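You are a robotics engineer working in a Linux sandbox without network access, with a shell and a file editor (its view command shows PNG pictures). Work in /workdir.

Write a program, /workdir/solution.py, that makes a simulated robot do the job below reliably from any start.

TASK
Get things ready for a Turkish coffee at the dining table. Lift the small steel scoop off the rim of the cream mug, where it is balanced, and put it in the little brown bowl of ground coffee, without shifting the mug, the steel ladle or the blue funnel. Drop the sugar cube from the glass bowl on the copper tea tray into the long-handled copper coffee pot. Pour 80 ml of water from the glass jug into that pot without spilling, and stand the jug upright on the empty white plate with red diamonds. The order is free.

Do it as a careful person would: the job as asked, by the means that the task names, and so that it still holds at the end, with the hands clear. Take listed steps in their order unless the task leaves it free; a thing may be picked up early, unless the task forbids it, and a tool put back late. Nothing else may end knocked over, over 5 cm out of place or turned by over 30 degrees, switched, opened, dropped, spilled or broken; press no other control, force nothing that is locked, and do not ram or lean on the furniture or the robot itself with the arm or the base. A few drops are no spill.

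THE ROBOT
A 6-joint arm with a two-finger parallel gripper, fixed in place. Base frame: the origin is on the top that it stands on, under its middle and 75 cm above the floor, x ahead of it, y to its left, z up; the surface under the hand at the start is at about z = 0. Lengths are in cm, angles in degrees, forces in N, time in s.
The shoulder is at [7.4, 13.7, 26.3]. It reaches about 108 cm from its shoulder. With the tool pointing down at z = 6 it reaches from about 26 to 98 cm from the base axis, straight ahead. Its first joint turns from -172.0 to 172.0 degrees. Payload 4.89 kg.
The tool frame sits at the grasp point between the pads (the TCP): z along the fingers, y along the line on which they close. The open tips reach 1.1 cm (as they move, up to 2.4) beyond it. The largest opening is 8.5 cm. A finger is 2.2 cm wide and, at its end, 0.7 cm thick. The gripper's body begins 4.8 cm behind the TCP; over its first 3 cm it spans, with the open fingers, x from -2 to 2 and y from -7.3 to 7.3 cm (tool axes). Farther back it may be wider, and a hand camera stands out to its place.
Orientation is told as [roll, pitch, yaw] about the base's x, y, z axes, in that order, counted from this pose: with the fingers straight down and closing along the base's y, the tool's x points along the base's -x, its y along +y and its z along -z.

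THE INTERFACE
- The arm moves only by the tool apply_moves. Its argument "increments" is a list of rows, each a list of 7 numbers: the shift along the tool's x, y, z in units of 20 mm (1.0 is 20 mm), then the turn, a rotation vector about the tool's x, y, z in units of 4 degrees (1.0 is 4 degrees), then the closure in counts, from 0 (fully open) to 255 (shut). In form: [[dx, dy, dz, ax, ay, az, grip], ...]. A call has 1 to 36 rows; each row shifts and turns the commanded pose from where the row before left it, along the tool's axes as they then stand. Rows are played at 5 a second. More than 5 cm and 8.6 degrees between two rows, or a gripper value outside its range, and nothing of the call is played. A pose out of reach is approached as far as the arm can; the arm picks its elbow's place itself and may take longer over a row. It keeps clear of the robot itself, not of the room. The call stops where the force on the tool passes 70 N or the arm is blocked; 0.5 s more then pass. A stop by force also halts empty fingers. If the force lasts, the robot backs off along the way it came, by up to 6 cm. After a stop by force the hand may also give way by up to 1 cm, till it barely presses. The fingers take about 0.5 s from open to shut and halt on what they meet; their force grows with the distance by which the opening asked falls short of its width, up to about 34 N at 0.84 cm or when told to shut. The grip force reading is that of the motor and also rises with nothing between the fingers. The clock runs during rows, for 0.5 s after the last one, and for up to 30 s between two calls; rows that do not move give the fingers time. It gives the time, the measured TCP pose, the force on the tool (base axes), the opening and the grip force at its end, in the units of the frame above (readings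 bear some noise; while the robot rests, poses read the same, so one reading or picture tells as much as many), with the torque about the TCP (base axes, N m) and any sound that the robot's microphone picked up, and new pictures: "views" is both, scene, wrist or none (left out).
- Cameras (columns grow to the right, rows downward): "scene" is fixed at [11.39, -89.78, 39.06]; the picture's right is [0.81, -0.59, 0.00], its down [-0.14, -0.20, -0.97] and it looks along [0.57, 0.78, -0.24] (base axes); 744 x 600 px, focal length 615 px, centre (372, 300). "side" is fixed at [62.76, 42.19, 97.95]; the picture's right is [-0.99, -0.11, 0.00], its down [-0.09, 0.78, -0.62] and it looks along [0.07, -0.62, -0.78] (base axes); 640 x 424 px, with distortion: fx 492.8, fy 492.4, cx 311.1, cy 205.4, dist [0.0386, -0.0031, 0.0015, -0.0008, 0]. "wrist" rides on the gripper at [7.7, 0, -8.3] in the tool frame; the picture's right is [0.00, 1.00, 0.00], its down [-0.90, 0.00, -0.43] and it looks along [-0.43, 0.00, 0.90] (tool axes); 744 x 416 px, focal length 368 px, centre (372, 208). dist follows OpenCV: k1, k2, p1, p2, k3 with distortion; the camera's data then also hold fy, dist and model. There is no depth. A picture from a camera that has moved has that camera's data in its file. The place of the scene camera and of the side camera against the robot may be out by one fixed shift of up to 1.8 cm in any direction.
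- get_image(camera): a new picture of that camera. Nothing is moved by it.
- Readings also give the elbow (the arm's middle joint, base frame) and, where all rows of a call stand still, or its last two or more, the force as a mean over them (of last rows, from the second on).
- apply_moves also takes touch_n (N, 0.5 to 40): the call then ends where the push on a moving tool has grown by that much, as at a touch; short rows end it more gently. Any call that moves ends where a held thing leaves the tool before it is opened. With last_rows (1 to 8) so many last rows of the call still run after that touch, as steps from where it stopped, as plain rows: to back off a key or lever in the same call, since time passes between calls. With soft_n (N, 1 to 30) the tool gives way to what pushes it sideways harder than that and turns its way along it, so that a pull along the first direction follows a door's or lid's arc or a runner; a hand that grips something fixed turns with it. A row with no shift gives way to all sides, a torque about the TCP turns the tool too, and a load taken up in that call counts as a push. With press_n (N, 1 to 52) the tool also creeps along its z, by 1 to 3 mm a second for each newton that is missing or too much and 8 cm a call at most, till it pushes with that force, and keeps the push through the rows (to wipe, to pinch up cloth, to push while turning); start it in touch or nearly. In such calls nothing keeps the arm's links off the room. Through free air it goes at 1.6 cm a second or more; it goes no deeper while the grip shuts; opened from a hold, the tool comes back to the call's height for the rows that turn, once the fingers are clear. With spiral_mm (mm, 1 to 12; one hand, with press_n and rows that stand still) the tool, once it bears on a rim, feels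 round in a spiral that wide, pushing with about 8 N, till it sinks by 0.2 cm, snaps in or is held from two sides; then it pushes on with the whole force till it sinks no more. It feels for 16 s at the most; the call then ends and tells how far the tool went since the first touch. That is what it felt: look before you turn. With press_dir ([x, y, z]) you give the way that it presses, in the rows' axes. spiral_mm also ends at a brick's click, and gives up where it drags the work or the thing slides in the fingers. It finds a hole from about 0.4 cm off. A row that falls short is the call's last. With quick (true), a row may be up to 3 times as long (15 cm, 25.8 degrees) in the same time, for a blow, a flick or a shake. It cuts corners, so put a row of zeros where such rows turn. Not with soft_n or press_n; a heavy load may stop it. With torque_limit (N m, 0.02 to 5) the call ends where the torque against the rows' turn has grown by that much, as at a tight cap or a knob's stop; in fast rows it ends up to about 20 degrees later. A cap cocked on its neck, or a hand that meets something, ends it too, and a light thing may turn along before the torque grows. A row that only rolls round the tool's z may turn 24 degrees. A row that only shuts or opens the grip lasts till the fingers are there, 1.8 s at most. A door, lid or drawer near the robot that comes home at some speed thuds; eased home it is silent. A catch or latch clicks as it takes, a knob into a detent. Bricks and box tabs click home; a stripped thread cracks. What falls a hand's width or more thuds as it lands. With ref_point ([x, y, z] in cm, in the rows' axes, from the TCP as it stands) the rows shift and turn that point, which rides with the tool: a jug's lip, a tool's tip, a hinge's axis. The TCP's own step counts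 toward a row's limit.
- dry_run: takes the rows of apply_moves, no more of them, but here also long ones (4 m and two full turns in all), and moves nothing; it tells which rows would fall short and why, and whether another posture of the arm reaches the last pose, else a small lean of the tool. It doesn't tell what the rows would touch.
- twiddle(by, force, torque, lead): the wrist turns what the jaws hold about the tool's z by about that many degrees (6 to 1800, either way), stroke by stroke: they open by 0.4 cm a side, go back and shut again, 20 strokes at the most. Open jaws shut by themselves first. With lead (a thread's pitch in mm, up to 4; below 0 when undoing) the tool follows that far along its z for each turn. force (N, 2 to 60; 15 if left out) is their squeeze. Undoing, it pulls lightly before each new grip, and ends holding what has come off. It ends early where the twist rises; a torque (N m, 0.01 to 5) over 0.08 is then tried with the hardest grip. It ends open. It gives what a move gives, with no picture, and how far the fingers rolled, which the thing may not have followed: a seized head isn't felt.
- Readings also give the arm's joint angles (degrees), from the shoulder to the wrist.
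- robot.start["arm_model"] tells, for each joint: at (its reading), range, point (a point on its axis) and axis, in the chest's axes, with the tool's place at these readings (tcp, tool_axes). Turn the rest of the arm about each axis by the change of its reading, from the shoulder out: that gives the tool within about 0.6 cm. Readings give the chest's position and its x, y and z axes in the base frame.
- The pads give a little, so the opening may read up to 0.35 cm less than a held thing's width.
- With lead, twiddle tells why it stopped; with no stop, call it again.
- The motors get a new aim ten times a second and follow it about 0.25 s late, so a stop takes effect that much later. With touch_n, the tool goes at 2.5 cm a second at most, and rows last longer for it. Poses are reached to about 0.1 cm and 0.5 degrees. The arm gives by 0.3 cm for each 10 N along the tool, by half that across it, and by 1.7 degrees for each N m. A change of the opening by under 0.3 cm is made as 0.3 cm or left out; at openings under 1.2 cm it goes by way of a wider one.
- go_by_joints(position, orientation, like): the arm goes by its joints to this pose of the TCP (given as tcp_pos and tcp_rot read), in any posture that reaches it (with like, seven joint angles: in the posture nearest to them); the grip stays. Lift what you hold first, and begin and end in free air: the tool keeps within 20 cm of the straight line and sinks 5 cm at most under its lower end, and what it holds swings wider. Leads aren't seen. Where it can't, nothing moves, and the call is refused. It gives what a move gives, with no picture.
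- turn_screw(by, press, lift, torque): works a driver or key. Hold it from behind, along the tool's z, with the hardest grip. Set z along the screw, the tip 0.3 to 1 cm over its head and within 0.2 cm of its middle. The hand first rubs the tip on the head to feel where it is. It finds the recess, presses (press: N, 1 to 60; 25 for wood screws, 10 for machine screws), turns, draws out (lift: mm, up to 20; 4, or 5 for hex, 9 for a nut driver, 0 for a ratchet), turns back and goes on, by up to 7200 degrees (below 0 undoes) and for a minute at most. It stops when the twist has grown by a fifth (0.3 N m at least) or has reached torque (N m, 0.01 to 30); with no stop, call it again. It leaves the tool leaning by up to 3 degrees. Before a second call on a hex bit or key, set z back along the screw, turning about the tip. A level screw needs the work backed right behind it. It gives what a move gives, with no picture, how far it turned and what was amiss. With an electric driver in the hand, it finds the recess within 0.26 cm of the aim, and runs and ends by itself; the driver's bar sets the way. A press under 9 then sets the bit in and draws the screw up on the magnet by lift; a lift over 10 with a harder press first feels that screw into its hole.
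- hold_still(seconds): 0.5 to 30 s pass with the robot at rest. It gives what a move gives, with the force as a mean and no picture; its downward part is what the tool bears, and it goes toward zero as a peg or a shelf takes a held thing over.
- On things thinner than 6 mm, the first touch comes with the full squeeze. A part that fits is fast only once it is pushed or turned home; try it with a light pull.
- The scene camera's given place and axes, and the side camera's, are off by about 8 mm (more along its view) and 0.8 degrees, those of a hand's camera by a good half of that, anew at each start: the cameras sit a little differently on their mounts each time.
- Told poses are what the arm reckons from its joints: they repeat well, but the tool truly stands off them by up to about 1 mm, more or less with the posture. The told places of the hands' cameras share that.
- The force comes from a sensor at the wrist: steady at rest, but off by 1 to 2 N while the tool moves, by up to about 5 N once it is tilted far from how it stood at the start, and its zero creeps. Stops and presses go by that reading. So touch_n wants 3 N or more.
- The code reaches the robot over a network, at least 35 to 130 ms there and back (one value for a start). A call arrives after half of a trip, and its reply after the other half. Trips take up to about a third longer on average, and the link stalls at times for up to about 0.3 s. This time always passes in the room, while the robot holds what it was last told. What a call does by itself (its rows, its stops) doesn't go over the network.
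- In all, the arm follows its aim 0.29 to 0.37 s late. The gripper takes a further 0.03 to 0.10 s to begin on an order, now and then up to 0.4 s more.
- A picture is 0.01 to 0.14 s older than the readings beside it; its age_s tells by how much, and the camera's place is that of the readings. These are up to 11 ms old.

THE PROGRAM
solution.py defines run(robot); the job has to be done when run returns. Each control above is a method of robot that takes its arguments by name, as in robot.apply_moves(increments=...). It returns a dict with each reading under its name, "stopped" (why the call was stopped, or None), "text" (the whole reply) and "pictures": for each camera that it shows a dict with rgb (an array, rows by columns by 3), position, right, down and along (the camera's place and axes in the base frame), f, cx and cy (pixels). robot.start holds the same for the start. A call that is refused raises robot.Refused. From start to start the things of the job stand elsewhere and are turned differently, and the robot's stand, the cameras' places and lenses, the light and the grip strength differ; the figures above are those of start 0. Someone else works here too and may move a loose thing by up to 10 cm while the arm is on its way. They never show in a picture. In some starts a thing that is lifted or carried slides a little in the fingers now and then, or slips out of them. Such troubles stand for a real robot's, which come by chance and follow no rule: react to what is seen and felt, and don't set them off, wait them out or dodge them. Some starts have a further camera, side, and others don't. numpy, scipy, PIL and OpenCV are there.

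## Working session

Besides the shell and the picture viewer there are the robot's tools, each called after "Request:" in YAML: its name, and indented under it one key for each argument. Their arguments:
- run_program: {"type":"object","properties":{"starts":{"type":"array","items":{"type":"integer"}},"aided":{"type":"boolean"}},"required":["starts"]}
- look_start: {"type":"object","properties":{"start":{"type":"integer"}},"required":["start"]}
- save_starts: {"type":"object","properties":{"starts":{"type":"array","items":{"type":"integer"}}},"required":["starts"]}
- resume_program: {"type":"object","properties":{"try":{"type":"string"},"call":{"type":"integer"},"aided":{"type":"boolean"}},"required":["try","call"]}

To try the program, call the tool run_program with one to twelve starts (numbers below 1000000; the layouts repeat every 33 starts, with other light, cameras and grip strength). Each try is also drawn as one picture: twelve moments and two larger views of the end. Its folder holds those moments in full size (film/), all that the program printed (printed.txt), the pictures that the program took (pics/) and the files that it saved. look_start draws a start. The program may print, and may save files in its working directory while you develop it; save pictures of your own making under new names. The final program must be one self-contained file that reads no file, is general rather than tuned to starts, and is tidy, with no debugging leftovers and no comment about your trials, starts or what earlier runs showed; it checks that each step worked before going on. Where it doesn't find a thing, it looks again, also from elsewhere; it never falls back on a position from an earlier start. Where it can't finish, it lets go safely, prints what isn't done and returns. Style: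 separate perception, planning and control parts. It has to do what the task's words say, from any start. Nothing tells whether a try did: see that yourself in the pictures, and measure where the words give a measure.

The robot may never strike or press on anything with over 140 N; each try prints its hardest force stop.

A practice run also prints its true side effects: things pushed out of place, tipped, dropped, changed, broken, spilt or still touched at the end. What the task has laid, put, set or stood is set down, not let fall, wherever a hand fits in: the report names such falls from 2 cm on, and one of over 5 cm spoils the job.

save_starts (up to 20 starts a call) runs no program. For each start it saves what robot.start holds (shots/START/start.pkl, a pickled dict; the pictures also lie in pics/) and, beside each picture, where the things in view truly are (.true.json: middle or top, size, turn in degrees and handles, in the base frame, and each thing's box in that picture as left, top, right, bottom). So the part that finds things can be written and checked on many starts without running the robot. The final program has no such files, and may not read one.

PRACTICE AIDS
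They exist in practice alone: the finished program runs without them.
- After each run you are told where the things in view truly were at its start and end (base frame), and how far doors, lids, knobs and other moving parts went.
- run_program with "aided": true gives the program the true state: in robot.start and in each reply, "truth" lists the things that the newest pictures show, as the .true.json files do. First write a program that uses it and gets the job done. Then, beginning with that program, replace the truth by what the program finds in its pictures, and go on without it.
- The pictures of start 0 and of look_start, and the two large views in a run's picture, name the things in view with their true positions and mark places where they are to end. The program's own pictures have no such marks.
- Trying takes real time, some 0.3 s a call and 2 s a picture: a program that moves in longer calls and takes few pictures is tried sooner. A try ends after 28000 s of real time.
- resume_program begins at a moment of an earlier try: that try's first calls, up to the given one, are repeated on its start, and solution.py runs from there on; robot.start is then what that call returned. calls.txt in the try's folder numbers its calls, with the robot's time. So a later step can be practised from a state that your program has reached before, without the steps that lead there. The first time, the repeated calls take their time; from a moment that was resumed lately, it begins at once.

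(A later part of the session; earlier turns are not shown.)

```bash
cd /workdir && cat src/30_find.py src/40_kin.py src/50_plan.py src/60_arm.py
```

```text
def light(view):
    return view.light


def redness(view):
    return view.redness


def red(view):
    return ramp(view.redness, 0.4, 0.7) * ramp(view.yellowness, 0.25, 0.1)


def copper(view):
    return ramp(view.redness, 0.15, 0.3) * ramp(view.yellowness, 0.12, 0.25)


def brass(view):
    return ramp(view.yellowness - view.redness, 0.2, 0.45)


def coloured(view):
    return ramp(np.abs(view.redness), 0.08, 0.2)


# Round things: the radius and height of the rim, and rings (colour, inner and outer radius, height) with the mean
# values at which a ring speaks against the thing and for it.
ROUND_THINGS = {
    "plate": (PLATE_RIM, PLATE_HEIGHT, [(red, 5.8, 7.8, 2, 0.03, 0.12), (light, 0, 4.5, 1, -0.7, -0.3),
                                        (coloured, 0, 4.5, 1, 0.2, 0.05)]),
    "tray": (TRAY_RIM, TRAY_HEIGHT, [(copper, 12, 14, 1.2, 0.2, 0.6)]),
    "pot": (POT_RIM, POT_HEIGHT, [(redness, 3.2, 3.8, POT_HEIGHT, 0.02, 0.1), (redness, 0, 2.4, POT_HEIGHT, 0.2, 0.08),
                                  (brass, 5, 14, 9.5, 0.001, 0.007)]),
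    "bowl": (BOWL_RIM, BOWL_HEIGHT, [(light, 0, 2.3, 1.8, -1.0, -1.7), (redness, 3.3, 4.2, 2.7, 0.12, 0.3),
                                     (light, 5.2, 6.5, 0, -1.4, -0.9)]),
    "mug": (MUG_RIM, MUG_HEIGHT, [(light, 3.4, 3.9, MUG_HEIGHT, -0.7, -0.4), (light, 0, 3, MUG_HEIGHT, -0.15, -0.35),
                                  (coloured, 0, 5, MUG_HEIGHT, 0.2, 0.05)]),
    "jug": (JUG_RIM - 0.1, JUG_HEIGHT, [(light, 4.4, 4.9, JUG_HEIGHT, -0.3, -0.55), (light, 0, 3, JUG_HEIGHT, -1.3, -0.9),
                                        (redness, 0, 3, 6, 0.2, 0.08)]),
}


def edge_field(view, points):
    """The edges on a level grid as complex numbers: length 0..1 for their clearness, twice their normal's angle."""
    top = view.sample(view.logs, points)
    slope = cv2.Sobel(top, cv2.CV_32F, 1, 0) + 1j * cv2.Sobel(top, cv2.CV_32F, 0, 1)
    return (slope ** 2).sum(2) / ((np.abs(slope) ** 2).sum(2) + 0.15) * view.sees(points)


def spread(image, kernel):
    return cv2.filter2D(np.ascontiguousarray(image, np.float32), -1, kernel.astype(np.float32),
                        borderType=cv2.BORDER_CONSTANT)


def ring(inner, outer, step):
    """Weights that average over a ring, and each one's angle from the middle."""
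    x, y = np.moveaxis(grid((0, 0), outer + step, step), 2, 0)
    weights = ramp(np.hypot(x, y), inner - step / 2, inner + step / 2) * ramp(np.hypot(x, y), outer + step / 2, outer - step / 2)
    return weights / weights.sum(), np.arctan2(y, x)


def rim_map(view, points, radius, z, step):
    """How much of a level circle about each grid point lies along edges, and how much of it is in sight."""
    weights, angle = ring(radius - step * 0.75, radius + step * 0.75, step)
    field = edge_field(view, lifted(points, z))
    along = spread(field.real, weights * np.cos(2 * angle)) + spread(field.imag, weights * np.sin(2 * angle))
    seen = spread(view.sees(lifted(points, z)), weights)
    return np.maximum(along, 0) / np.maximum(seen, 0.7), seen


def round_thing_map(name, views, points, step):
    """The evidence, 0..1, for a round thing at each grid point."""
    radius, height, rings = ROUND_THINGS[name]
    total, count = 0.0, 0.0
    for view in views:
        score, seen = rim_map(view, points, radius, height, step)
        for colour, inner, outer, z, against, in_favour in rings:
            weights, level = ring(inner, outer, step)[0], lifted(points, z)
            sight = view.sees(level)
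            mean = spread(view.sample(colour(view), level) * sight, weights) / np.maximum(spread(sight, weights), 0.2)
            score = score * ramp(mean, against, in_favour)
        weight = ramp(seen, 0.55, 0.9)
        total, count = total + weight * cv2.dilate(score, np.ones((3, 3))), count + weight
    return total / np.maximum(count, 1.0)


def peaks(scores, points, count, gap):
    """The highest (score, point) pairs that lie at least a gap apart."""
    scores, found = scores.copy(), []
    for _ in range(count):
        index = np.unravel_index(np.argmax(scores), scores.shape)
        found.append((float(scores[index]), points[index]))
        scores[np.linalg.norm(points - points[index], axis=2) < gap] = 0
    return found


# ======================================================================================================================
# Planning
# ======================================================================================================================

CAMERA_IN_TOOL = Pose(np.array([7.7, 0.0, -8.3]),
                      np.column_stack([[0, 1, 0], unit([-0.902, 0, -0.431]), unit([-0.431, 0, 0.902])]))


class Kinematics:
    """The six-joint arm in its elbow-up posture."""

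    def __init__(self, start):
        model, chest = start["arm_model"], np.array(start["chest position"])
        point, axis = np.array(model["point"]) + chest, np.array(model["axis"])
        self.base = point[0]
        self.offset = (point[5] - point[0]) @ axis[1]
        self.upper = np.linalg.norm(np.cross(point[3] - point[1], axis[1]))
        self.fore = np.linalg.norm(np.cross(point[4] - point[3], axis[1]))
        self.wrist = (point[5] - point[6]) @ axis[5]
        self.hand = (model["tcp"] + chest - point[5]) @ axis[6]
        self.limits = np.array(model["range"])[[0, 1, 3, 4, 5, 6]] + [4.0, -4.0]
        self.limits[2, 0] = 12.0                      # short of the stretched elbow
        self.limits[4] = 15.0, 165.0                  # short of the wrist's singular postures

    def joints(self, pose, strict=True):
        """Joint angles for a tool pose, or None if it is out of reach."""
        x, z = pose.R[:, 0], pose.R[:, 2]
        centre = pose.p - self.hand * z - self.base
        span = np.hypot(centre[0], centre[1])
        if span < self.offset + 5:
            return None
        q1 = np.arctan2(centre[1], centre[0]) - np.arcsin(self.offset / span)
        out, side = np.array([np.cos(q1), np.sin(q1), 0]), np.array([-np.sin(q1), np.cos(q1), 0])
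        link = unit(np.cross(side, z))
        far, high = (centre + self.wrist * link) @ out, centre[2] + self.wrist * link[2]
        bend = (far ** 2 + high ** 2 - self.upper ** 2 - self.fore ** 2) / (2 * self.upper * self.fore)
        if strict and abs(bend) > 1:
            return None
        q3 = np.arccos(np.clip(bend, -1, 1))
        q2 = np.arctan2(far, high) - np.arctan2(self.fore * np.sin(q3), self.upper + self.fore * np.cos(q3))
        q4 = q2 + q3 - np.arctan2(link[2], -link @ out)
        q = np.degrees([q1, q2, q3, q4, np.arccos(side @ z), np.arctan2(np.cross(link, x) @ z, link @ x)])
        q[3] = wrap(q[3] - 100) + 100
        if strict and (np.any(q < self.limits[:, 0]) or np.any(q > self.limits[:, 1])):
            return None
        return q

    def chain(self, q):
        """Elbow, first wrist joint, the side of the arm's plane, the wrist link's direction and the tool pose."""
        out, side = heading(q[0]), heading(q[0] + 90)
        a, b, c = np.radians([q[1], q[1] + q[2], q[1] + q[2] - q[3]])
        elbow = self.base + self.upper * (np.sin(a) * out + np.cos(a) * UP)
        wrist = elbow + self.fore * (np.sin(b) * out + np.cos(b) * UP) + self.offset * side
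        link = np.sin(c) * UP - np.cos(c) * out
        z = turn(link, q[4]) @ side
        x = turn(z, q[5]) @ link
        tool = Pose(wrist - self.wrist * link + self.hand * z, np.column_stack([x, np.cross(z, x), z]))
        return elbow, wrist, side, link, tool

    def pose(self, q):
        return self.chain(q)[-1]

    def arm_balls(self, q):
        """Balls (x, y, z, radius) that cover the forearm and the wrist."""
        elbow, wrist, side, link, tool = self.chain(q)
        end, centre, z = wrist - self.offset * side, wrist - self.wrist * link, tool.R[:, 2]
        points = [np.linspace(elbow, end, 9), np.linspace(end - 1.5 * side, wrist, 4),
                  np.linspace(wrist + 1.5 * link, centre, 4), np.linspace(centre - 1.5 * z, centre + 10 * z, 4)]
        return np.column_stack([np.vstack(points), np.full(21, 4.8)])


# Balls (x, y, z, radius) in the tool frame that cover the gripper's body and the camera, and the shut fingers.
HAND_BALLS = np.array([(0, 0, -9, 4.5), (0, 0, -13, 4.5), (0, 4.5, -6.5, 2.8), (0, -4.5, -6.5, 2.8),
                       (8, 2, -9.5, 3), (8, -2, -9.5, 3), (0, 0, -2, 2.5), (0, 0, 0.9, 1.5)], float)
NO_BALLS = np.empty((0, 4))
CARRY_HEIGHT = 13.0     # what stands on the table is lower than this
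LIP_AHEAD = 0.8         # slow water clings to the wall and drips from behind the lip
POUR_TILTS = (0, 12, 25, 37, 50, 60, 70, 78, 85)


def between(a, b):
    """The straight way from pose a to pose b, as a function of 0..1."""
    swing = np.radians(turn_between(a.R, b.R))
    return lambda t: Pose(a.p + (b.p - a.p) * t, a.R @ cv2.Rodrigues(swing * t)[0])


def moved(balls, pose):
    return np.column_stack([pose.world(balls[:, :3]), balls[:, 3]])


def jug_balls(handle):
    """Points on the jug, in its own frame, with the handle at this angle."""
    wall = [np.column_stack([r * heading(np.arange(0, 360, 20.0)) + z * UP, np.zeros(18)]) for r, z in JUG_PROFILE]
    return np.vstack(wall + [[*(r * heading(handle) + z * UP), 0.7] for r, z in JUG_HANDLE])


def posts_of(name, place):
    """Upright cylinders (x, y, radius, top) that cover a thing."""
    along = {"jug": [(0, 5.5, JUG_HEIGHT), (7, 1.2, 15), (9.5, 1.2, 15)],
             "pot": [(0, POT_BELLY, 4), (0, POT_RIM, POT_HEIGHT)] + [(d, 1.3, 8.4 + 0.15 * d) for d in range(5, 16, 2)],
             "mug": [(0, 8.5, 12)], "bowl": [(0, BOWL_RIM, BOWL_HEIGHT)], "plate": [(0, PLATE_RIM, PLATE_HEIGHT)],
             "tray": [(0, TRAY_RIM, TEA_GLASS_HEIGHT)]}.get(name, [])
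    return np.array([[*(place.p + d * heading(place.yaw))[:2], r, top] for d, r, top in along]).reshape(-1, 4)


def pouring(pot, course, tilt):
    """The jug's pose (x toward the fingers), tilted toward this compass angle with its lip over the pot."""
    R = turn(heading(course + 90), tilt) @ turn(UP, course + 180)
    under_lip = np.max((JUG_PROFILE - JUG_PROFILE[-1]) @ [np.sin(np.radians(tilt)), -np.cos(np.radians(tilt))])
    foot = np.interp(tilt, [20, 52], [CARRY_HEIGHT, 4.5])
    over_rim = (POT_RIM + LIP_AHEAD) / np.tan(np.radians(max(tilt, 45))) + 1.1
    lip = at_height(pot + LIP_AHEAD * heading(course), max(POT_HEIGHT + over_rim, foot + under_lip))
    return Pose(lip - R @ [-JUG_RIM, 0, JUG_HEIGHT], R)


class Planner:
    """Chooses postures and ways that keep the arm, the hand and its load clear of the things on the table."""

    def __init__(self, kinematics, places):
        self.kin = kinematics
        self.places = places
        self.load = NO_BALLS

    def balls(self, q):
        return np.vstack([self.kin.arm_balls(q), moved(np.vstack([HAND_BALLS, self.load]), self.kin.pose(q))])

    def gap(self, balls, ignore=()):
        """The least distance of the balls from the table and the known things."""
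        posts = np.vstack([[0, 0, 1e3, 0]] + [posts_of(*item) for item in self.places.items() if item[0] not in ignore])
        beside = np.linalg.norm(balls[:, None, :2] - posts[:, :2], axis=2) - posts[:, 2]
        above = balls[:, 2:3] - posts[:, 3]
        gaps = np.where((beside > 0) & (above > 0), np.hypot(beside, above), np.maximum(beside, above))
        return float(np.min(gaps - balls[:, 3:]))

    def route(self, start, end, height):
        """A way between two postures that arches up to this height over the table, as a function of 0..1."""
        def posture(t, lift):
            return start + (end - start) * t - lift * np.sqrt(max(np.sin(np.pi * t), 0)) * np.array([0, 1, 0, 1, 0, 0])

        def lowest(balls):
            return np.min(balls[:, 2] - balls[:, 3])

        ends = [(self.kin.pose(q).p, self.balls(q)) for q in (start, end)]
        margin = min([3.0] + [self.gap(balls) - 0.3 for _, balls in ends])

        def clear(q):
            balls, at = self.balls(q), self.kin.pose(q).p
            floor = min([height] + [lowest(b) + apart(p, at) for p, b in ends]) - 1.0
            return lowest(balls) > floor and self.gap(balls) > margin

        for lift in range(0, 41, 2):
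            if all(clear(posture(t, lift)) for t in eased(24)):
                return lambda t: self.kin.pose(posture(t, lift))
        raise Trouble("there is no free way for the arm")

    def view(self, now, eye, target):
        """The posture nearest to the present one that puts the camera at the eye and the target into the picture."""
        options = []
        for extra, pixel in ((0, (0, -35)), (40, (-110, -50)), (40, (110, -50))):
            aim = tool_axes([*pixel, 368.0], np.array([0, 1.0, 0]))
            for roll in range(0, 360, 15):
                camera = Pose(eye, tool_axes(target - eye, heading(roll) + 1e-3 * UP) @ aim.T)
                q = self.kin.joints(camera.then(CAMERA_IN_TOOL.inverse()))
                if q is not None:
                    options.append((extra + 3 * max(0, 35 - q[2]) + np.abs(q - now).max(), q))
        return next((q for _, q in sorted(options, key=lambda o: o[0]) if self.gap(self.balls(q)) > 3), None)

    def strain(self, poses, ignore=()):
        """A cost for passing through these tool poses: it grows near things, the table and the joints' limits."""
        postures = [self.kin.joints(pose) for pose in poses]
        if any(q is None for q in postures) or np.abs(np.diff(postures, axis=0)).max(initial=0) > 60:
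            return np.inf
        arm = np.vstack([self.kin.arm_balls(q) for q in postures])
        arm_gap = self.gap(arm)
        hand_gap = self.gap(np.vstack([moved(HAND_BALLS[:6], pose) for pose in poses]), ignore)
        if min(arm_gap, hand_gap) < 1.0:
            return np.inf
        slack = np.minimum(postures - self.kin.limits[:, 0], self.kin.limits[:, 1] - postures).min(axis=0)
        return (max(0, 6 - arm_gap) ** 2 + max(0, 4 - hand_gap) ** 2 + max(0, 15 - np.min(arm[:, 2] - arm[:, 3]))
                + 0.2 * np.maximum(0, 15 - slack).sum())

    def pour_course(self, pinch, handle):
        """Cost and compass angle of the best way to tilt the jug over the pot; pinch is the tool in the jug's frame."""
        pot, shape, best = self.places["pot"].p, jug_balls(handle), (np.inf, None)
        for course in np.arange(0, 360, 5.0):
            jugs = [pouring(pot, course, tilt) for tilt in POUR_TILTS]
            cost = self.strain([jug.then(pinch) for jug in jugs], ["jug"])
            if cost < best[0]:
                swept = np.vstack([moved(shape, jug) for jug in jugs])
                gap = self.gap(swept, ["jug", "pot"])
                if gap > 1.2 and self.gap(swept, ["jug"]) > 0.9:
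                    best = min(best, (cost + max(0, 4 - gap) ** 2, course), key=lambda b: b[0])
        return best

    def standing(self, pinch, handle):
        """Cost and pose of the jug for the best way to stand it on the plate."""
        options = []
        for yaw in range(0, 360, 10):
            jug = Pose(at_height(self.places["plate"].p, PLATE_FLOOR), turn(UP, yaw))
            cost = self.strain([jug.then(pinch).shifted(up * UP) for up in (-1.5, 8)], ["jug"])
            gap = self.gap(moved(jug_balls(handle), jug.shifted(4 * UP)), ["jug", "plate"])
            options.append((cost + max(0, 4 - gap) ** 2 if gap > 0.5 else np.inf, jug))
        return min(options, key=lambda o: o[0])

    def jug_grasp(self, to_pour=True):
        """The jug's pose, the tool in its frame and its handle's angle there, for a deep pinch on a flat of the wall.

        The pinch is chosen so that it also serves for pouring and for standing the jug on the plate.
        """
        place, best = self.places["jug"], (np.inf, None)
        for pitch in (0, 12, -12, 20, -20):
            for side in (1, -1):
                pinch = Pose(np.array([4.35, 0, 12.8]), turn([0, 1, 0], -1) @ turn([1, 0, 0], pitch)
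                             @ tool_axes(-UP, np.array([side, 0, 0.0])))
                for extra, handle in ((0, 54), (0, -54), (1, 90), (1, -90), (6, 126), (6, -126)):
                    jug = Pose(at_height(place.p, 0), turn(UP, place.yaw - handle))
                    cost = extra + abs(pitch) + self.strain([jug.then(pinch).shifted(up * UP) for up in (0, 9)], ["jug"])
                    if cost < best[0]:
                        cost += self.standing(pinch, handle)[0]
                    if cost < best[0] and to_pour:
                        cost += self.pour_course(pinch, handle)[0]
                    if cost < best[0]:
                        best = cost, (jug, pinch, handle)
        if best[1] is None:
            raise Trouble("no grasp of the jug is within reach")
        return best[1]


# ======================================================================================================================
# Control
# ======================================================================================================================

BRISK, STEADY, GENTLE = (4.5, 8.0), (3.0, 6.0), (1.5, 4.0)      # cm and degrees a row
OPEN, SHUT = 8.5, 0.0


def paced(way, pace):
    """Stretches of poses along a way, each from rest to rest and short enough for one call."""
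    marks = eased(40)
    poses = [way(0.0)] + [way(t) for t in marks]
    rows = np.cumsum([0] + [max(np.linalg.norm(b.p - a.p) / pace[0], np.linalg.norm(turn_between(a.R, b.R)) / pace[1],
                                1e-6) for a, b in zip(poses, poses[1:])])
    count = int(rows[-1] / 22) + 1
    shares = eased(int(rows[-1] / count * np.pi / 2) + 1)
    return [[way(t) for t in np.interp((k + shares) / count * rows[-1], rows, np.r_[0, marks])] for k in range(count)]


class Arm:
    """Turns poses into the robot's calls and keeps its newest readings."""

    def __init__(self, robot, kinematics):
        self.robot, self.kin = robot, kinematics
        self.reading = robot.start
        self.aim = self.pose
        self.opening = OPEN

    @property
    def pose(self):
        return Pose(np.array(self.reading["tcp_pos"], float),
                    Rotation.from_euler("xyz", self.reading["tcp_rot"], degrees=True).as_matrix() @ TOOL_DOWN)

    @property
    def posture(self):
        return self.kin.joints(self.aim, strict=False)

    @property
    def width(self):
        return self.reading["gripper_width"]

    def play(self, poses, **options):
        """One call through these poses. Tells why it stopped short, or None."""
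        counts = float(np.interp(self.opening, [0, 3.47, 4.16, 8.5], [255, 150, 130, 0]))
        rows = [[*(a.local(b.p) / 2).tolist(), *(turn_between(a.R, b.R) / 4).tolist(), counts]
                for a, b in zip([self.aim] + poses, poses)]
        self.reading = self.robot.apply_moves(increments=rows, views="none", **options)
        stop = self.reading["stopped"]
        if not stop and np.linalg.norm(self.pose.p - poses[-1].p) > 1.2:
            stop = "the arm fell short of its aim"
        self.aim = self.pose if stop else poses[-1]
        return stop

    def move(self, way, pace):
        for poses in paced(way, pace):
            stop = self.play(poses)
            if stop:
                raise Trouble(stop)

    def straight(self, pose, pace=STEADY):
        self.move(between(self.aim, pose), pace)

    def feel(self, pose, force):
        """Goes straight toward the pose till it meets this force. Tells whether it did."""
        return any(self.play(poses, touch_n=force) for poses in paced(between(self.aim, pose), (0.6, 2.0)))

    def grip(self, opening):
        self.opening = opening
        self.play([self.aim] * 3)

    def weigh(self, seconds=0.5):
        """Time and mean upward force on the tool, at rest."""
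        self.reading = self.robot.hold_still(seconds=seconds)
        return self.reading["t"], self.reading["mean force"][2]

    def picture(self):
        return self.robot.get_image(camera="wrist")["pictures"]["wrist"]
```

```bash
cd /workdir && cat dev/truth.py dev/load.py dev/e7.py dev/e9.py dev/empty.py mk.sh
```

```text
def true_places(things):
    T = {}
    for x in things:
        if x['name'] == 'meze plate' and 'plate' in T: continue
        T.setdefault(x['name'], x)
    P = {}
    if 'glass jug' in T:
        j = T['glass jug']; P['jug'] = Place(at_height(np.array(j['centre']) - 2.58 * heading(j['yaw']), 0), j['yaw'])
    if 'copper coffee pot' in T:
        t = T['copper coffee pot']; P['pot'] = Place(at_height(np.array(t['centre']) - 5.55 * heading(t['yaw']), 8.3), t['yaw'])
    if 'mug' in T:
        t = T['mug']; P['mug'] = Place(at_height(np.array(t['centre']) - 1.9 * heading(t['yaw']), 9.9), t['yaw'])
    for k, n in (('bowl', 'ground coffee bowl'), ('plate', 'meze plate'), ('tray', 'tea tray'), ('cube', 'sugar cube'), ('scoop', 'coffee scoop')):
        if n in T: P[k] = Place(np.array(T[n]['centre'], float), T[n]['yaw'])
    return P


import glob, json, pickle, sys, time, os
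NOMOUNT = Pose(np.zeros(3), np.eye(3))
def load(f):
    c = json.load(open(f[:-3] + 'json')); c['rgb'] = cv2.imread(f)[..., ::-1]; return c
def wrists(run): return sorted(glob.glob(f'runs/{run}/pics/*_wrist.png'))
def layout(n):
    n %= 33
    things = sum([json.load(open(f))['things'] for f in sorted(glob.glob(f'shots/{n}/pics/*.true.json'))], [])
    things = [t for t in things if not (t['name'] == 'meze plate' and any(w['name'] == 'walnut' and apart(w['centre'], t['centre']) < 8 for w in things))]
    return true_places(things)
def show(m): return np.r_[m.p, Rotation.from_matrix(m.R).as_rotvec(degrees=True)].round(2)


def run(robot):
    kin = Kinematics(robot.start); a = Arm(robot, kin)
    P = true_places(robot.start['truth']); P.setdefault('tray', Place(np.array([47, -32, 1.0])))
    pl = Planner(kin, P)
    def travel(pose, height=26, pace=BRISK):
        q = kin.joints(pose) if isinstance(pose, Pose) else pose
        a.move(pl.route(a.posture, q, height), pace)
    def tr(name):
        t = [x for c in ('scene', 'side') for x in robot.get_image(camera=c)['truth'] if x['name'] == name]
        return [v for k, v in t[0].items() if k in ('centre', 'yaw', 'tilt', 'foot_top_z')] if t else None
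    def st(tag, name=None):
        r = a.reading
        print(tag, r['t'], r['tcp_pos'], r['tcp_rot'], r['contact_force'], r['gripper_width'], r['grasp_force'], tr(name) if name else '')
    pot = P['pot'].p
    jug, pinch, handle = pl.jug_grasp(); G = jug.then(pinch)
    travel(G.shifted(9 * UP)); a.grip(3.5); print('touch', a.feel(G, 6)); a.grip(SHUT); st('shut')
    a.straight(G.shifted(9 * UP), GENTLE); pl.load = moved(jug_balls(handle), pinch.inverse()); del P['jug']
    a.picture()
    course = pl.pour_course(pinch, handle)[1]; q0 = kin.joints(pouring(pot, course, 0).then(pinch))
    cam = pinch.then(CAMERA_IN_TOOL)
    def peeks(slant):
        out = []
        for az in range(-60, 61, 10):
            ray = np.sin(np.radians(slant)) * heading(az) - np.cos(np.radians(slant)) * UP
            u, v = (ray @ cam.R)[:2] / (ray @ cam.R)[2] * 368
            if abs(u) > 300 or not -130 < v < 40: continue
            for yaw in range(0, 360, 15):
                R = turn(UP, yaw); eye = pot - R @ ray * (CARRY_HEIGHT + cam.p[2] - pot[2]) / -ray[2]
                q = kin.joints(Pose(eye - R @ cam.p, R).then(pinch))
                if q is not None and q[2] > 30 and abs(wrap(yaw + az - P['pot'].yaw, 180)) > 20: out.append((abs(q - q0).max() + abs(v + 60) / 5, q))
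        return min(out, key=lambda o: o[0])[1]
    looks = [peeks(s) for s in (22, 30, 37)]
    def look():
        for q in looks: travel(q, CARRY_HEIGHT, STEADY); a.weigh(1); a.picture()
    look()
    way = lambda t0, t1: (lambda t: pouring(pot, course, t0 + (t1 - t0) * t).then(pinch))
    def watch(n):
        w = np.array([a.weigh() for i in range(n)]); return (w[:, 1] - w[0, 1]) * 102
    travel(q0, CARRY_HEIGHT, STEADY); th = 52; a.move(way(0, th), STEADY); total = 0
    while total < 40 and th < 85:
        a.play([way(th, th + 1.5)(1)]); th += 1.5; w = watch(5)
        if w[-1] > 5:
            robot.get_image(camera='scene'); robot.get_image(camera='side') if 'side' in robot.start['pictures'] else 0; total += w[-1] * 1.5
        print(th, w.round().astype(int).tolist())
    a.move(way(th, 0), STEADY); look()
    travel(q0, CARRY_HEIGHT, STEADY); a.move(way(0, th - 5), STEADY); a.move(way(th - 5, th), GENTLE); print(th, watch(15).round().astype(int).tolist())
    a.move(way(th, 0), STEADY); look()
    S = pl.standing(pinch, handle)[1].then(pinch)
    travel(S.shifted(8 * UP), CARRY_HEIGHT, STEADY); a.picture(); a.straight(S.shifted(2.0 * UP), GENTLE); st('over')
    print('touch', a.feel(S.shifted(-1.5 * UP), 4)); st('down'); a.grip(3.5); a.straight(a.aim.shifted(9 * UP), GENTLE)
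    pl.load = NO_BALLS; P['jug'] = Place(at_height(P['plate'].p, 0), bearing(S.then(pinch.inverse()).R[:, 0]) + handle)
    a.grip(OPEN)
    inward = unit(at_height(kin.base - pot, 0)); side = np.cross(inward, UP)
    for eye in (at_height(pot, 26), at_height(pot, 24) + 10 * side):
        travel(pl.view(a.posture, eye, pot)); a.picture()
    # cube
    c = P['cube']; away = bearing(c.p - P['tray'].p)
    opts = [Pose(at_height(c.p, 3.6), tool_axes(-UP, heading(c.yaw + 90 * k))) for k in range(4)]
    G = min(opts, key=lambda g: pl.strain([g, g.shifted(10 * UP)], ['tray']) + abs(wrap(bearing(g.R[:, 0]) - away)) / 20)
    a.grip(3.2); travel(G.shifted(10 * UP)); a.straight(G.shifted(2.5 * UP)); a.picture(); print('touch', a.feel(G.shifted(-1 * UP), 4)); st('cube floor')
    a.straight(a.pose.shifted(0.35 * UP), GENTLE); a.grip(1.2); st('cube shut'); a.straight(G.shifted(12 * UP)); st('cube up'); a.picture()
    opts = [Pose(at_height(pot, 10.0), tool_axes(-UP, heading(k))) for k in range(0, 360, 15)]
    D = min(opts, key=lambda g: pl.strain([g, g.shifted(6 * UP)]) + (abs(kin.joints(g, False) - a.posture).max() / 20))
    travel(D.shifted(6 * UP), CARRY_HEIGHT); a.picture(); a.straight(D); a.grip(2.4); a.straight(D.shifted(8 * UP)); a.grip(OPEN); a.picture()
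    # scoop
    s = P['scoop']; at = at_height(s.p + 4.7 * heading(s.yaw), 9.65); out = unit(at_height(at - kin.base, 0))
    best = None
    for lean in range(0, 41, 2):
        for sg in (1, -1):
            z = -UP * np.cos(np.radians(lean)) + out * np.sin(np.radians(lean))
            R = tool_axes(z, sg * np.cross(heading(s.yaw), z))
            g = Pose(at - 1.6 * z, R)
            if R[:, 0] @ heading(s.yaw) < 0 and np.isfinite(pl.strain([g, g.shifted(3 * UP), g.shifted(-8 * z)], ['mug'])) and best is None: best = g; print('lean', lean)
    G = best; z = G.R[:, 2]
    a.grip(3.0); travel(G.shifted(-8 * z)); a.picture(); a.straight(G.shifted(-3 * z)); print('touch', a.feel(G, 4)); a.picture(); a.grip(SHUT); st('scoop shut'); a.picture()
    a.straight(G.shifted(3 * UP), GENTLE); st('scoop up'); a.picture(); a.straight(a.aim.shifted(-6 * z))
    held = G.inverse().then(Pose(s.p, turn(UP, s.yaw)))
    b = P['bowl'].p; opts = []
    for yaw in range(0, 360, 15):
        R = turn(UP, yaw) @ turn([0, 1, 0], -28)
        cup = at_height(b - 1.0 * heading(yaw), 2.4)
        g = Pose(cup - R @ [-4.3, 0, 0.6], R).then(held.inverse())
        opts.append((pl.strain([g, g.shifted(8 * UP)], ['bowl']) + abs(kin.joints(g, False) - a.posture).max() / 20, g))
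    D = min(opts, key=lambda o: o[0])[1]
    travel(D.shifted(8 * UP), CARRY_HEIGHT); a.picture(); a.straight(D.shifted(2 * UP)); a.picture()
    for i in range(8):
        a.play([a.aim.shifted(-0.4 * UP)]); print(a.reading['tcp_pos'][2], a.reading['contact_force'])
        if a.reading['contact_force'][2] > 2: break
    a.picture(); st('scoop down'); a.grip(2.5); a.picture(); a.straight(a.aim.shifted(-10 * a.aim.R[:, 2])); a.grip(OPEN); a.picture()


def run(robot):
    import pickle
    kin = Kinematics(robot.start); a = Arm(robot, kin)
    P = true_places(robot.start['truth']); P.setdefault('tray', Place(np.array([47, -32, 1.0])))
    if 'mug' not in P: P['mug'] = Place(np.array([100, -26, 9.9]))
    pl = Planner(kin, P); LOG = []
    def travel(pose, height=26, pace=BRISK):
        q = kin.joints(pose) if isinstance(pose, Pose) else pose
        a.move(pl.route(a.posture, q, height), pace)
    def pic(tag, **kw):
        LOG.append(dict(a.picture(), tag=tag, reading={k: v for k, v in a.reading.items() if k not in ('pictures', 'truth')}, **kw)); pickle.dump(LOG, open('log.pkl', 'wb'))
    pot = P['pot'].p; stream = abs(P['jug'].yaw - 66) < 0.5
    for az in (-45, -20, 5):
        travel(kin.joints(Pose(at_height(kin.base, 66) + 66 * heading(az), tool_axes(-UP, heading(az + 160))).then(Pose(np.zeros(3), np.eye(3))).then(Pose(np.zeros(3), turn(UP, -90))).then(CAMERA_IN_TOOL.inverse()), False) if 0 else pl.view(a.posture, at_height(kin.base, 62) + 62 * heading(az), at_height(kin.base, 0) + 68 * heading(az))); pic('survey')
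    jug, pinch, handle = pl.jug_grasp(); G = jug.then(pinch)
    travel(G.shifted(9 * UP)); a.grip(3.5); f0 = a.weigh()[1]; a.feel(G, 6); a.grip(SHUT); pic('shut', pinch=(pinch.p, pinch.R), handle=handle)
    a.straight(G.shifted(9 * UP), GENTLE); pl.load = moved(jug_balls(handle), pinch.inverse()); del P['jug']
    print('weight', round(f0 - a.weigh()[1], 2), a.width, handle, pinch.R[:, 2].round(2)); pic('lifted')
    def watch(n):
        w = np.array([a.weigh() for i in range(n)]); return (w[:, 1] - w[0, 1]) * 102
    if stream:
        def way(t0, t1):
            def f(t):
                R = turn(heading(139 + 90), t0 + (t1 - t0) * t) @ turn(UP, 139 + 180)
                return Pose(np.array([50, -48, 42]) - R @ [-4.8, 0, 17.1], R).then(pinch)
            return f
        travel(way(0, 1)(0), 13, STEADY); a.move(way(0, 66), STEADY); th = 66
        for d in (2, 1, 1, 1.5, 2, 3, 4):
            a.play([way(th, th + d)(1)]); th += d
            for i in range(2): robot.get_image(camera='scene'); w = watch(3); print(th, a.reading['t'], a.reading['tcp_pos'], w.round().astype(int).tolist())
        a.move(way(th, 0), STEADY); return
    course = pl.pour_course(pinch, handle)[1]; q0 = kin.joints(pouring(pot, course, 0).then(pinch))
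    cam = pinch.then(CAMERA_IN_TOOL)
    def peeks(slant):
        out = []
        for az in range(-60, 61, 10):
            ray = np.sin(np.radians(slant)) * heading(az) - np.cos(np.radians(slant)) * UP
            u, v = (ray @ cam.R)[:2] / (ray @ cam.R)[2] * 368
            if abs(u) > 300 or not -130 < v < 40: continue
            for yaw in range(0, 360, 15):
                R = turn(UP, yaw); eye = pot - R @ ray * (CARRY_HEIGHT + cam.p[2] - pot[2]) / -ray[2]
                q = kin.joints(Pose(eye - R @ cam.p, R).then(pinch))
                if q is not None and q[2] > 30: out.append((abs(q - q0).max() + abs(v + 60) / 5, q))
        return min(out, key=lambda o: o[0])[1]
    peek = peeks(30)
    def look(**kw):
        travel(peek, CARRY_HEIGHT, STEADY); a.weigh(1); pic('pot', **kw)
    look()
    way = lambda t0, t1: (lambda t: pouring(pot, course, t0 + (t1 - t0) * t).then(pinch))
    travel(q0, CARRY_HEIGHT, STEADY); th = 54; a.move(way(0, th), STEADY)
    while th < 85:
        a.play([way(th, th + 1.5)(1)]); th += 1.5; w = watch(4)
        if w[-1] > 9: break
    print('onset', th, w.round().astype(int).tolist())
    a.move(way(th, 0), STEADY); look(th=th)
    rng = np.random.default_rng(int(P['plate'].p[0] * 10))
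    for d in rng.uniform(0, 1.3, 3):
        th += d; travel(q0, CARRY_HEIGHT, STEADY); a.move(way(0, th - 6), STEADY); a.move(way(th - 6, th), (1, 1.5)); w = watch(5); print(round(th, 2), w.round().astype(int).tolist())
        a.move(way(th, 0), STEADY); look(th=th)
    S = pl.standing(pinch, handle)[1].then(pinch)
    travel(S.shifted(8 * UP), CARRY_HEIGHT, STEADY); pic('plate'); a.straight(S.shifted(2.0 * UP), GENTLE)
    for i in range(12):
        a.play([a.aim.shifted(-0.3 * UP)]); print(a.reading['tcp_pos'][2], a.reading['contact_force'][2], end='; ')
        if a.reading['contact_force'][2] > -2: break
    a.grip(3.5); a.straight(a.aim.shifted(9 * UP), GENTLE)
    pl.load = NO_BALLS; P['jug'] = Place(at_height(P['plate'].p, 0), bearing(S.then(pinch.inverse()).R[:, 0]) + handle)
    a.grip(OPEN)
    inward = unit(at_height(kin.base - pot, 0)); side = np.cross(inward, UP)
    for eye in (at_height(pot, 24) + 9 * side, at_height(pot, 24) - 9 * side, at_height(pot, 45) - 8 * heading(course)):
        travel(pl.view(a.posture, eye, pot)); pic('close')
    G = Pose(at_height(pot, 7.5), tool_axes(-UP, heading(P['pot'].yaw + 90)))
    if G.R[:, 0] @ inward > 0: G = Pose(G.p, G.R @ turn(UP, 180))
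    travel(G.shifted(10 * UP)); a.straight(G, GENTLE); a.grip(SHUT); a.straight(G.shifted(10 * UP), GENTLE)
    H = Pose(at_height(kin.base, 55) - 68 * inward, G.R); a.straight(H)
    a.move(lambda t: Pose(H.p, turn(G.R[:, 1] * np.sign(G.R[:, 1] @ np.cross(UP, inward)), 135 * t) @ H.R), STEADY); a.weigh(15); print('emptied', a.width)


def empty_pot(a, pl, pot, yaw):
    kin = a.kin; inward = unit(at_height(kin.base - pot, 0)); best = None
    for da in (50, -50):
        for sg in (1, -1):
            d = heading(yaw + da); G = Pose(at_height(pot + 3.0 * d, 7.6), tool_axes(-UP, sg * d))
            for r in (60, 50, 70):
                for az in range(0, 360, 20):
                    H = Pose(np.array([r - 15, 40 if pot[1] < -30 else -60, 42.0]), turn(UP, az) @ G.R); ax = np.cross(turn(UP, az) @ d, UP)
                    c = pl.strain([Pose(H.p, turn(ax, t) @ H.R) for t in range(0, 131, 10)]) + pl.strain([G, G.shifted(10 * UP)], ['pot']) + abs(wrap(az)) / 50
                    if best is None or c < best[0]: best = c, G, H, ax
    c, G, H, ax = best
    a.grip(2.6); a.move(pl.route(a.posture, kin.joints(G.shifted(10 * UP)), 26), BRISK); a.straight(G, GENTLE); a.grip(SHUT); a.straight(G.shifted(12 * UP), GENTLE)
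    a.move(pl.route(a.posture, kin.joints(H), 20), STEADY)
    a.move(lambda t: Pose(H.p, turn(ax, 130 * t) @ H.R), GENTLE); a.weigh(15); print('emptied', c, H.p, a.width)
#!/bin/bash
# usage: mk.sh out extra...
out=$1; shift
cat src/10_head.py src/15_things.py $(ls src/2*.py src/3*.py 2>/dev/null) src/40_kin.py src/50_plan.py src/60_arm.py "$@" > $out
```

```bash
cd /workdir && cat /tmp/x3.py; cat mont.py; ls runs/008_start1/pics | head -50; F=$(ls runs/008_start1/pics/*_wrist.png); python3 mont.py v/a.png 3 0.66 $F
```

```text
IDX = {'plate': [4], 'tray': [12], 'pot': [9, 10], 'bowl': [11], 'mug': [7, 8], 'jug': [5, 6]}
for s in (1, 5, 9, 23, 27, 29):
    fs = wrists(f'008_start{s}'); m = Pose(*pickle.load(open(f'dev/mount_008_start{s}.pkl', 'rb'))); P = layout(s); V = [View(load(f), m) for f in fs]
    t0 = time.time()
    for n in ROUND_THINGS:
        pts = grid((62, -8), 66, 0.25); pk = peaks(round_thing_map(n, V[1:4], pts, 0.25), pts, 3, 4)
        tp = P[n].p if n in P else np.array([47, -32])
        txt = ' '.join(f'{sc:.2f}@{apart(p, tp):.1f}' + ('' if apart(p, tp) < 2 or sc < 0.1 else str(p.round())) for sc, p in pk)
        pts = grid(tp, 18, 0.15)
        txt += ' | ' + ' | '.join(' '.join(f'{sc:.2f}@{apart(p, tp):.1f}' for sc, p in peaks(round_thing_map(n, [V[i]], pts, 0.15), pts, 2, 4)) for i in IDX[n])
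        print(s, n, txt)
    print(round(time.time() - t0))
import sys,cv2,numpy as np
def mont(files,cols,out,scale=1.0,labels=None):
    ims=[cv2.imread(f) if isinstance(f,str) else f for f in files]
    ims=[cv2.resize(i,None,fx=scale,fy=scale,interpolation=cv2.INTER_AREA if scale<1 else cv2.INTER_CUBIC) for i in ims]
    h=max(i.shape[0] for i in ims);w=max(i.shape[1] for i in ims)
    rows=(len(ims)+cols-1)//cols
    M=np.zeros((rows*h,cols*w,3),np.uint8)
    for k,i in enumerate(ims):
        i=i.copy()
        if labels: cv2.putText(i,str(labels[k]),(4,18),0,0.6,(0,255,255),2)
        M[k//cols*h:k//cols*h+i.shape[0],k%cols*w:k%cols*w+i.shape[1]]=i
    cv2.imwrite(out,M)
if __name__=='__main__':
    mont(sys.argv[4:],int(sys.argv[2]),sys.argv[1],float(sys.argv[3]),[f.split('/')[-1][:-4] for f in sys.argv[4:]])
000_scene.json
000_scene.png
000_side.json
000_side.png
000_wrist.json
000_wrist.png
003_wrist.json
003_wrist.png
005_wrist.json
005_wrist.png
008_wrist.json
008_wrist.png
010_wrist.json
010_wrist.png
013_wrist.json
013_wrist.png
015_wrist.json
015_wrist.png
018_wrist.json
018_wrist.png
020_wrist.json
020_wrist.png
023_wrist.json
023_wrist.png
025_wrist.json
025_wrist.png
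027_wrist.json
027_wrist.png
030_wrist.json
030_wrist.png
032_wrist.json
032_wrist.png
```

View /workdir/v/a.png

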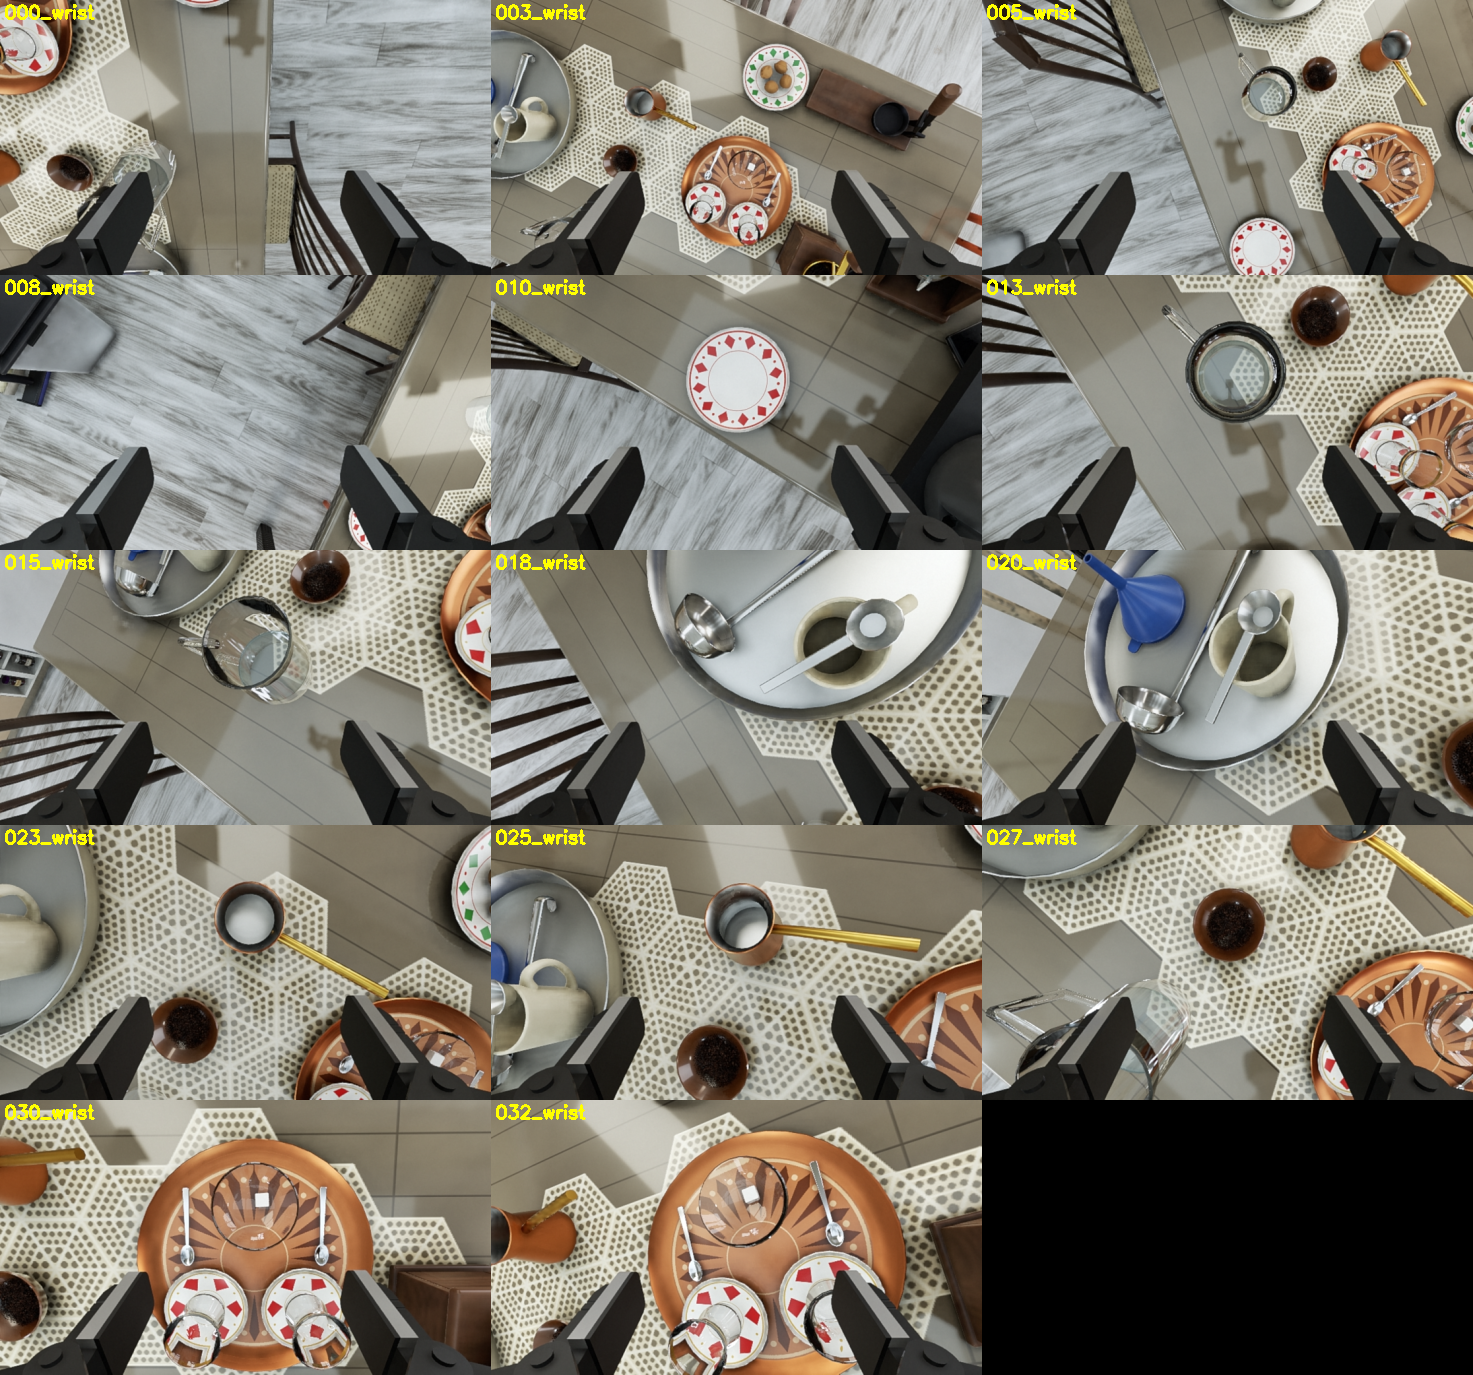

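```bash
cd /workdir && cat dev/crop.py; cat dev/vol.py; ls runs/012_start1/pics; cat runs/012_start1/printed.txt runs/012_start9/printed.txt runs/012_start23/printed.txt; python3 mont.py v/a.png 3 0.66 $(ls runs/012_start1/pics/*_wrist.png | tail -n +5)
```

```text
import cv2,numpy as np,json,sys
def proj(c,P):
    R=np.column_stack([c['right'],c['down'],c['along']]); q=(np.array(P,float)-c['position'])@R
    return q[...,:2]/q[...,2:]*c['f']+[c['cx'],c['cy']], q[...,2]
def crop(f,P,size=20,out=420):
    im=cv2.imread(f); c=json.load(open(f[:-3]+'json')); (u,v),d=proj(c,P); n=int(size*c['f']/d)
    im=cv2.resize(cv2.getRectSubPix(im,(n,n),(float(u),float(v))),(out,out),interpolation=cv2.INTER_CUBIC)
    cv2.putText(im,f.split('/')[-1][:-4],(4,16),0,0.5,(0,255,255),1); return im
if __name__=='__main__':
    P=eval(sys.argv[1]); size=float(sys.argv[2]); cols=int(sys.argv[3]); ims=[crop(f,P,size) for f in sys.argv[4:]]
    while len(ims)%cols: ims.append(ims[0]*0)
    cv2.imwrite('v/a.png',np.vstack([np.hstack(ims[i:i+cols]) for i in range(0,len(ims),cols)]))
import numpy as np
prof=np.array([(4.5,0.6),(4.9,2.5),(5.05,5),(4.9,8),(4.5,11),(4.05,14.5),(4.55,17.1)])
z=np.arange(0.6,17.1,0.02); r=np.interp(z,prof[:,1],prof[:,0])
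def V(th,head=0):
    t=np.radians(th); x=((z-17.1)*np.cos(t)-head)/np.sin(t)+4.55   # water where x' > x
    c=np.clip(x/r,-1,1); return np.sum(r*r*(np.arccos(c)-c*np.sqrt(1-c*c)))*0.02
if __name__=='__main__':
    for th in range(52,88,3): print(th,round(V(th)),round(V(th-.5)-V(th+.5),1),round((V(th,.1)-V(th))*10))
000_scene.json
000_scene.png
000_side.json
000_side.png
000_wrist.json
000_wrist.png
002_wrist.json
002_wrist.png
005_wrist.json
005_wrist.png
007_wrist.json
007_wrist.png
017_wrist.json
017_wrist.png
021_wrist.json
021_wrist.png
025_wrist.json
025_wrist.png
093_wrist.json
093_wrist.png
108_wrist.json
108_wrist.png
122_wrist.json
122_wrist.png
137_wrist.json
137_wrist.png
141_wrist.json
141_wrist.png
155_wrist.json
155_wrist.png
158_wrist.json
158_wrist.png
160_wrist.json
160_wrist.png
weight 9.69 0.49 54 [ 0.02  0.   -1.  ]
onset 69.0 [0, 5, 10, 15]
69.89 [0, 6, 10, 14, 16]
70.81 [0, 8, 8, 13, 10]
71.55 [0, 5, 8, 15, 17]
15.44 -7.2; 15.12 -7.3; 14.89 -6.4; 14.58 -6.4; 14.26 -7.4; 13.94 -7.2; 13.89 0.5; emptied 7.16
weight 9.34 0.48 -54 [ 0.02  0.   -1.  ]
onset 69.0 [0, 3, 9, 13]
69.72 [0, 1, 7, 8, 11]
69.79 [0, 2, 7, 15, 15]
70.69 [0, 5, 12, 16, 15]
15.61 -7.8; 15.26 -7.2; 15.01 -7.5; 14.69 -7.8; 14.31 -6.8; 14.12 -7.3; 13.86 -5.0; 13.85 2.0; emptied 7.16
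weight 9.73 0.49 54 [ 0.02  0.   -1.  ]
onset 67.5 [0, 8, 12, 15]
68.75 [0, 10, 13, 14, 19]
69.72 [0, 8, 12, 17, 20]
70.05 [0, 3, 4, 6, 6]
15.52 -7.3; 15.24 -8.2; 14.97 -7.6; 14.6 -7.7; 14.36 -7.6; 14.08 -7.5; 13.83 -5.1; 13.83 0.7; emptied 7.14
```

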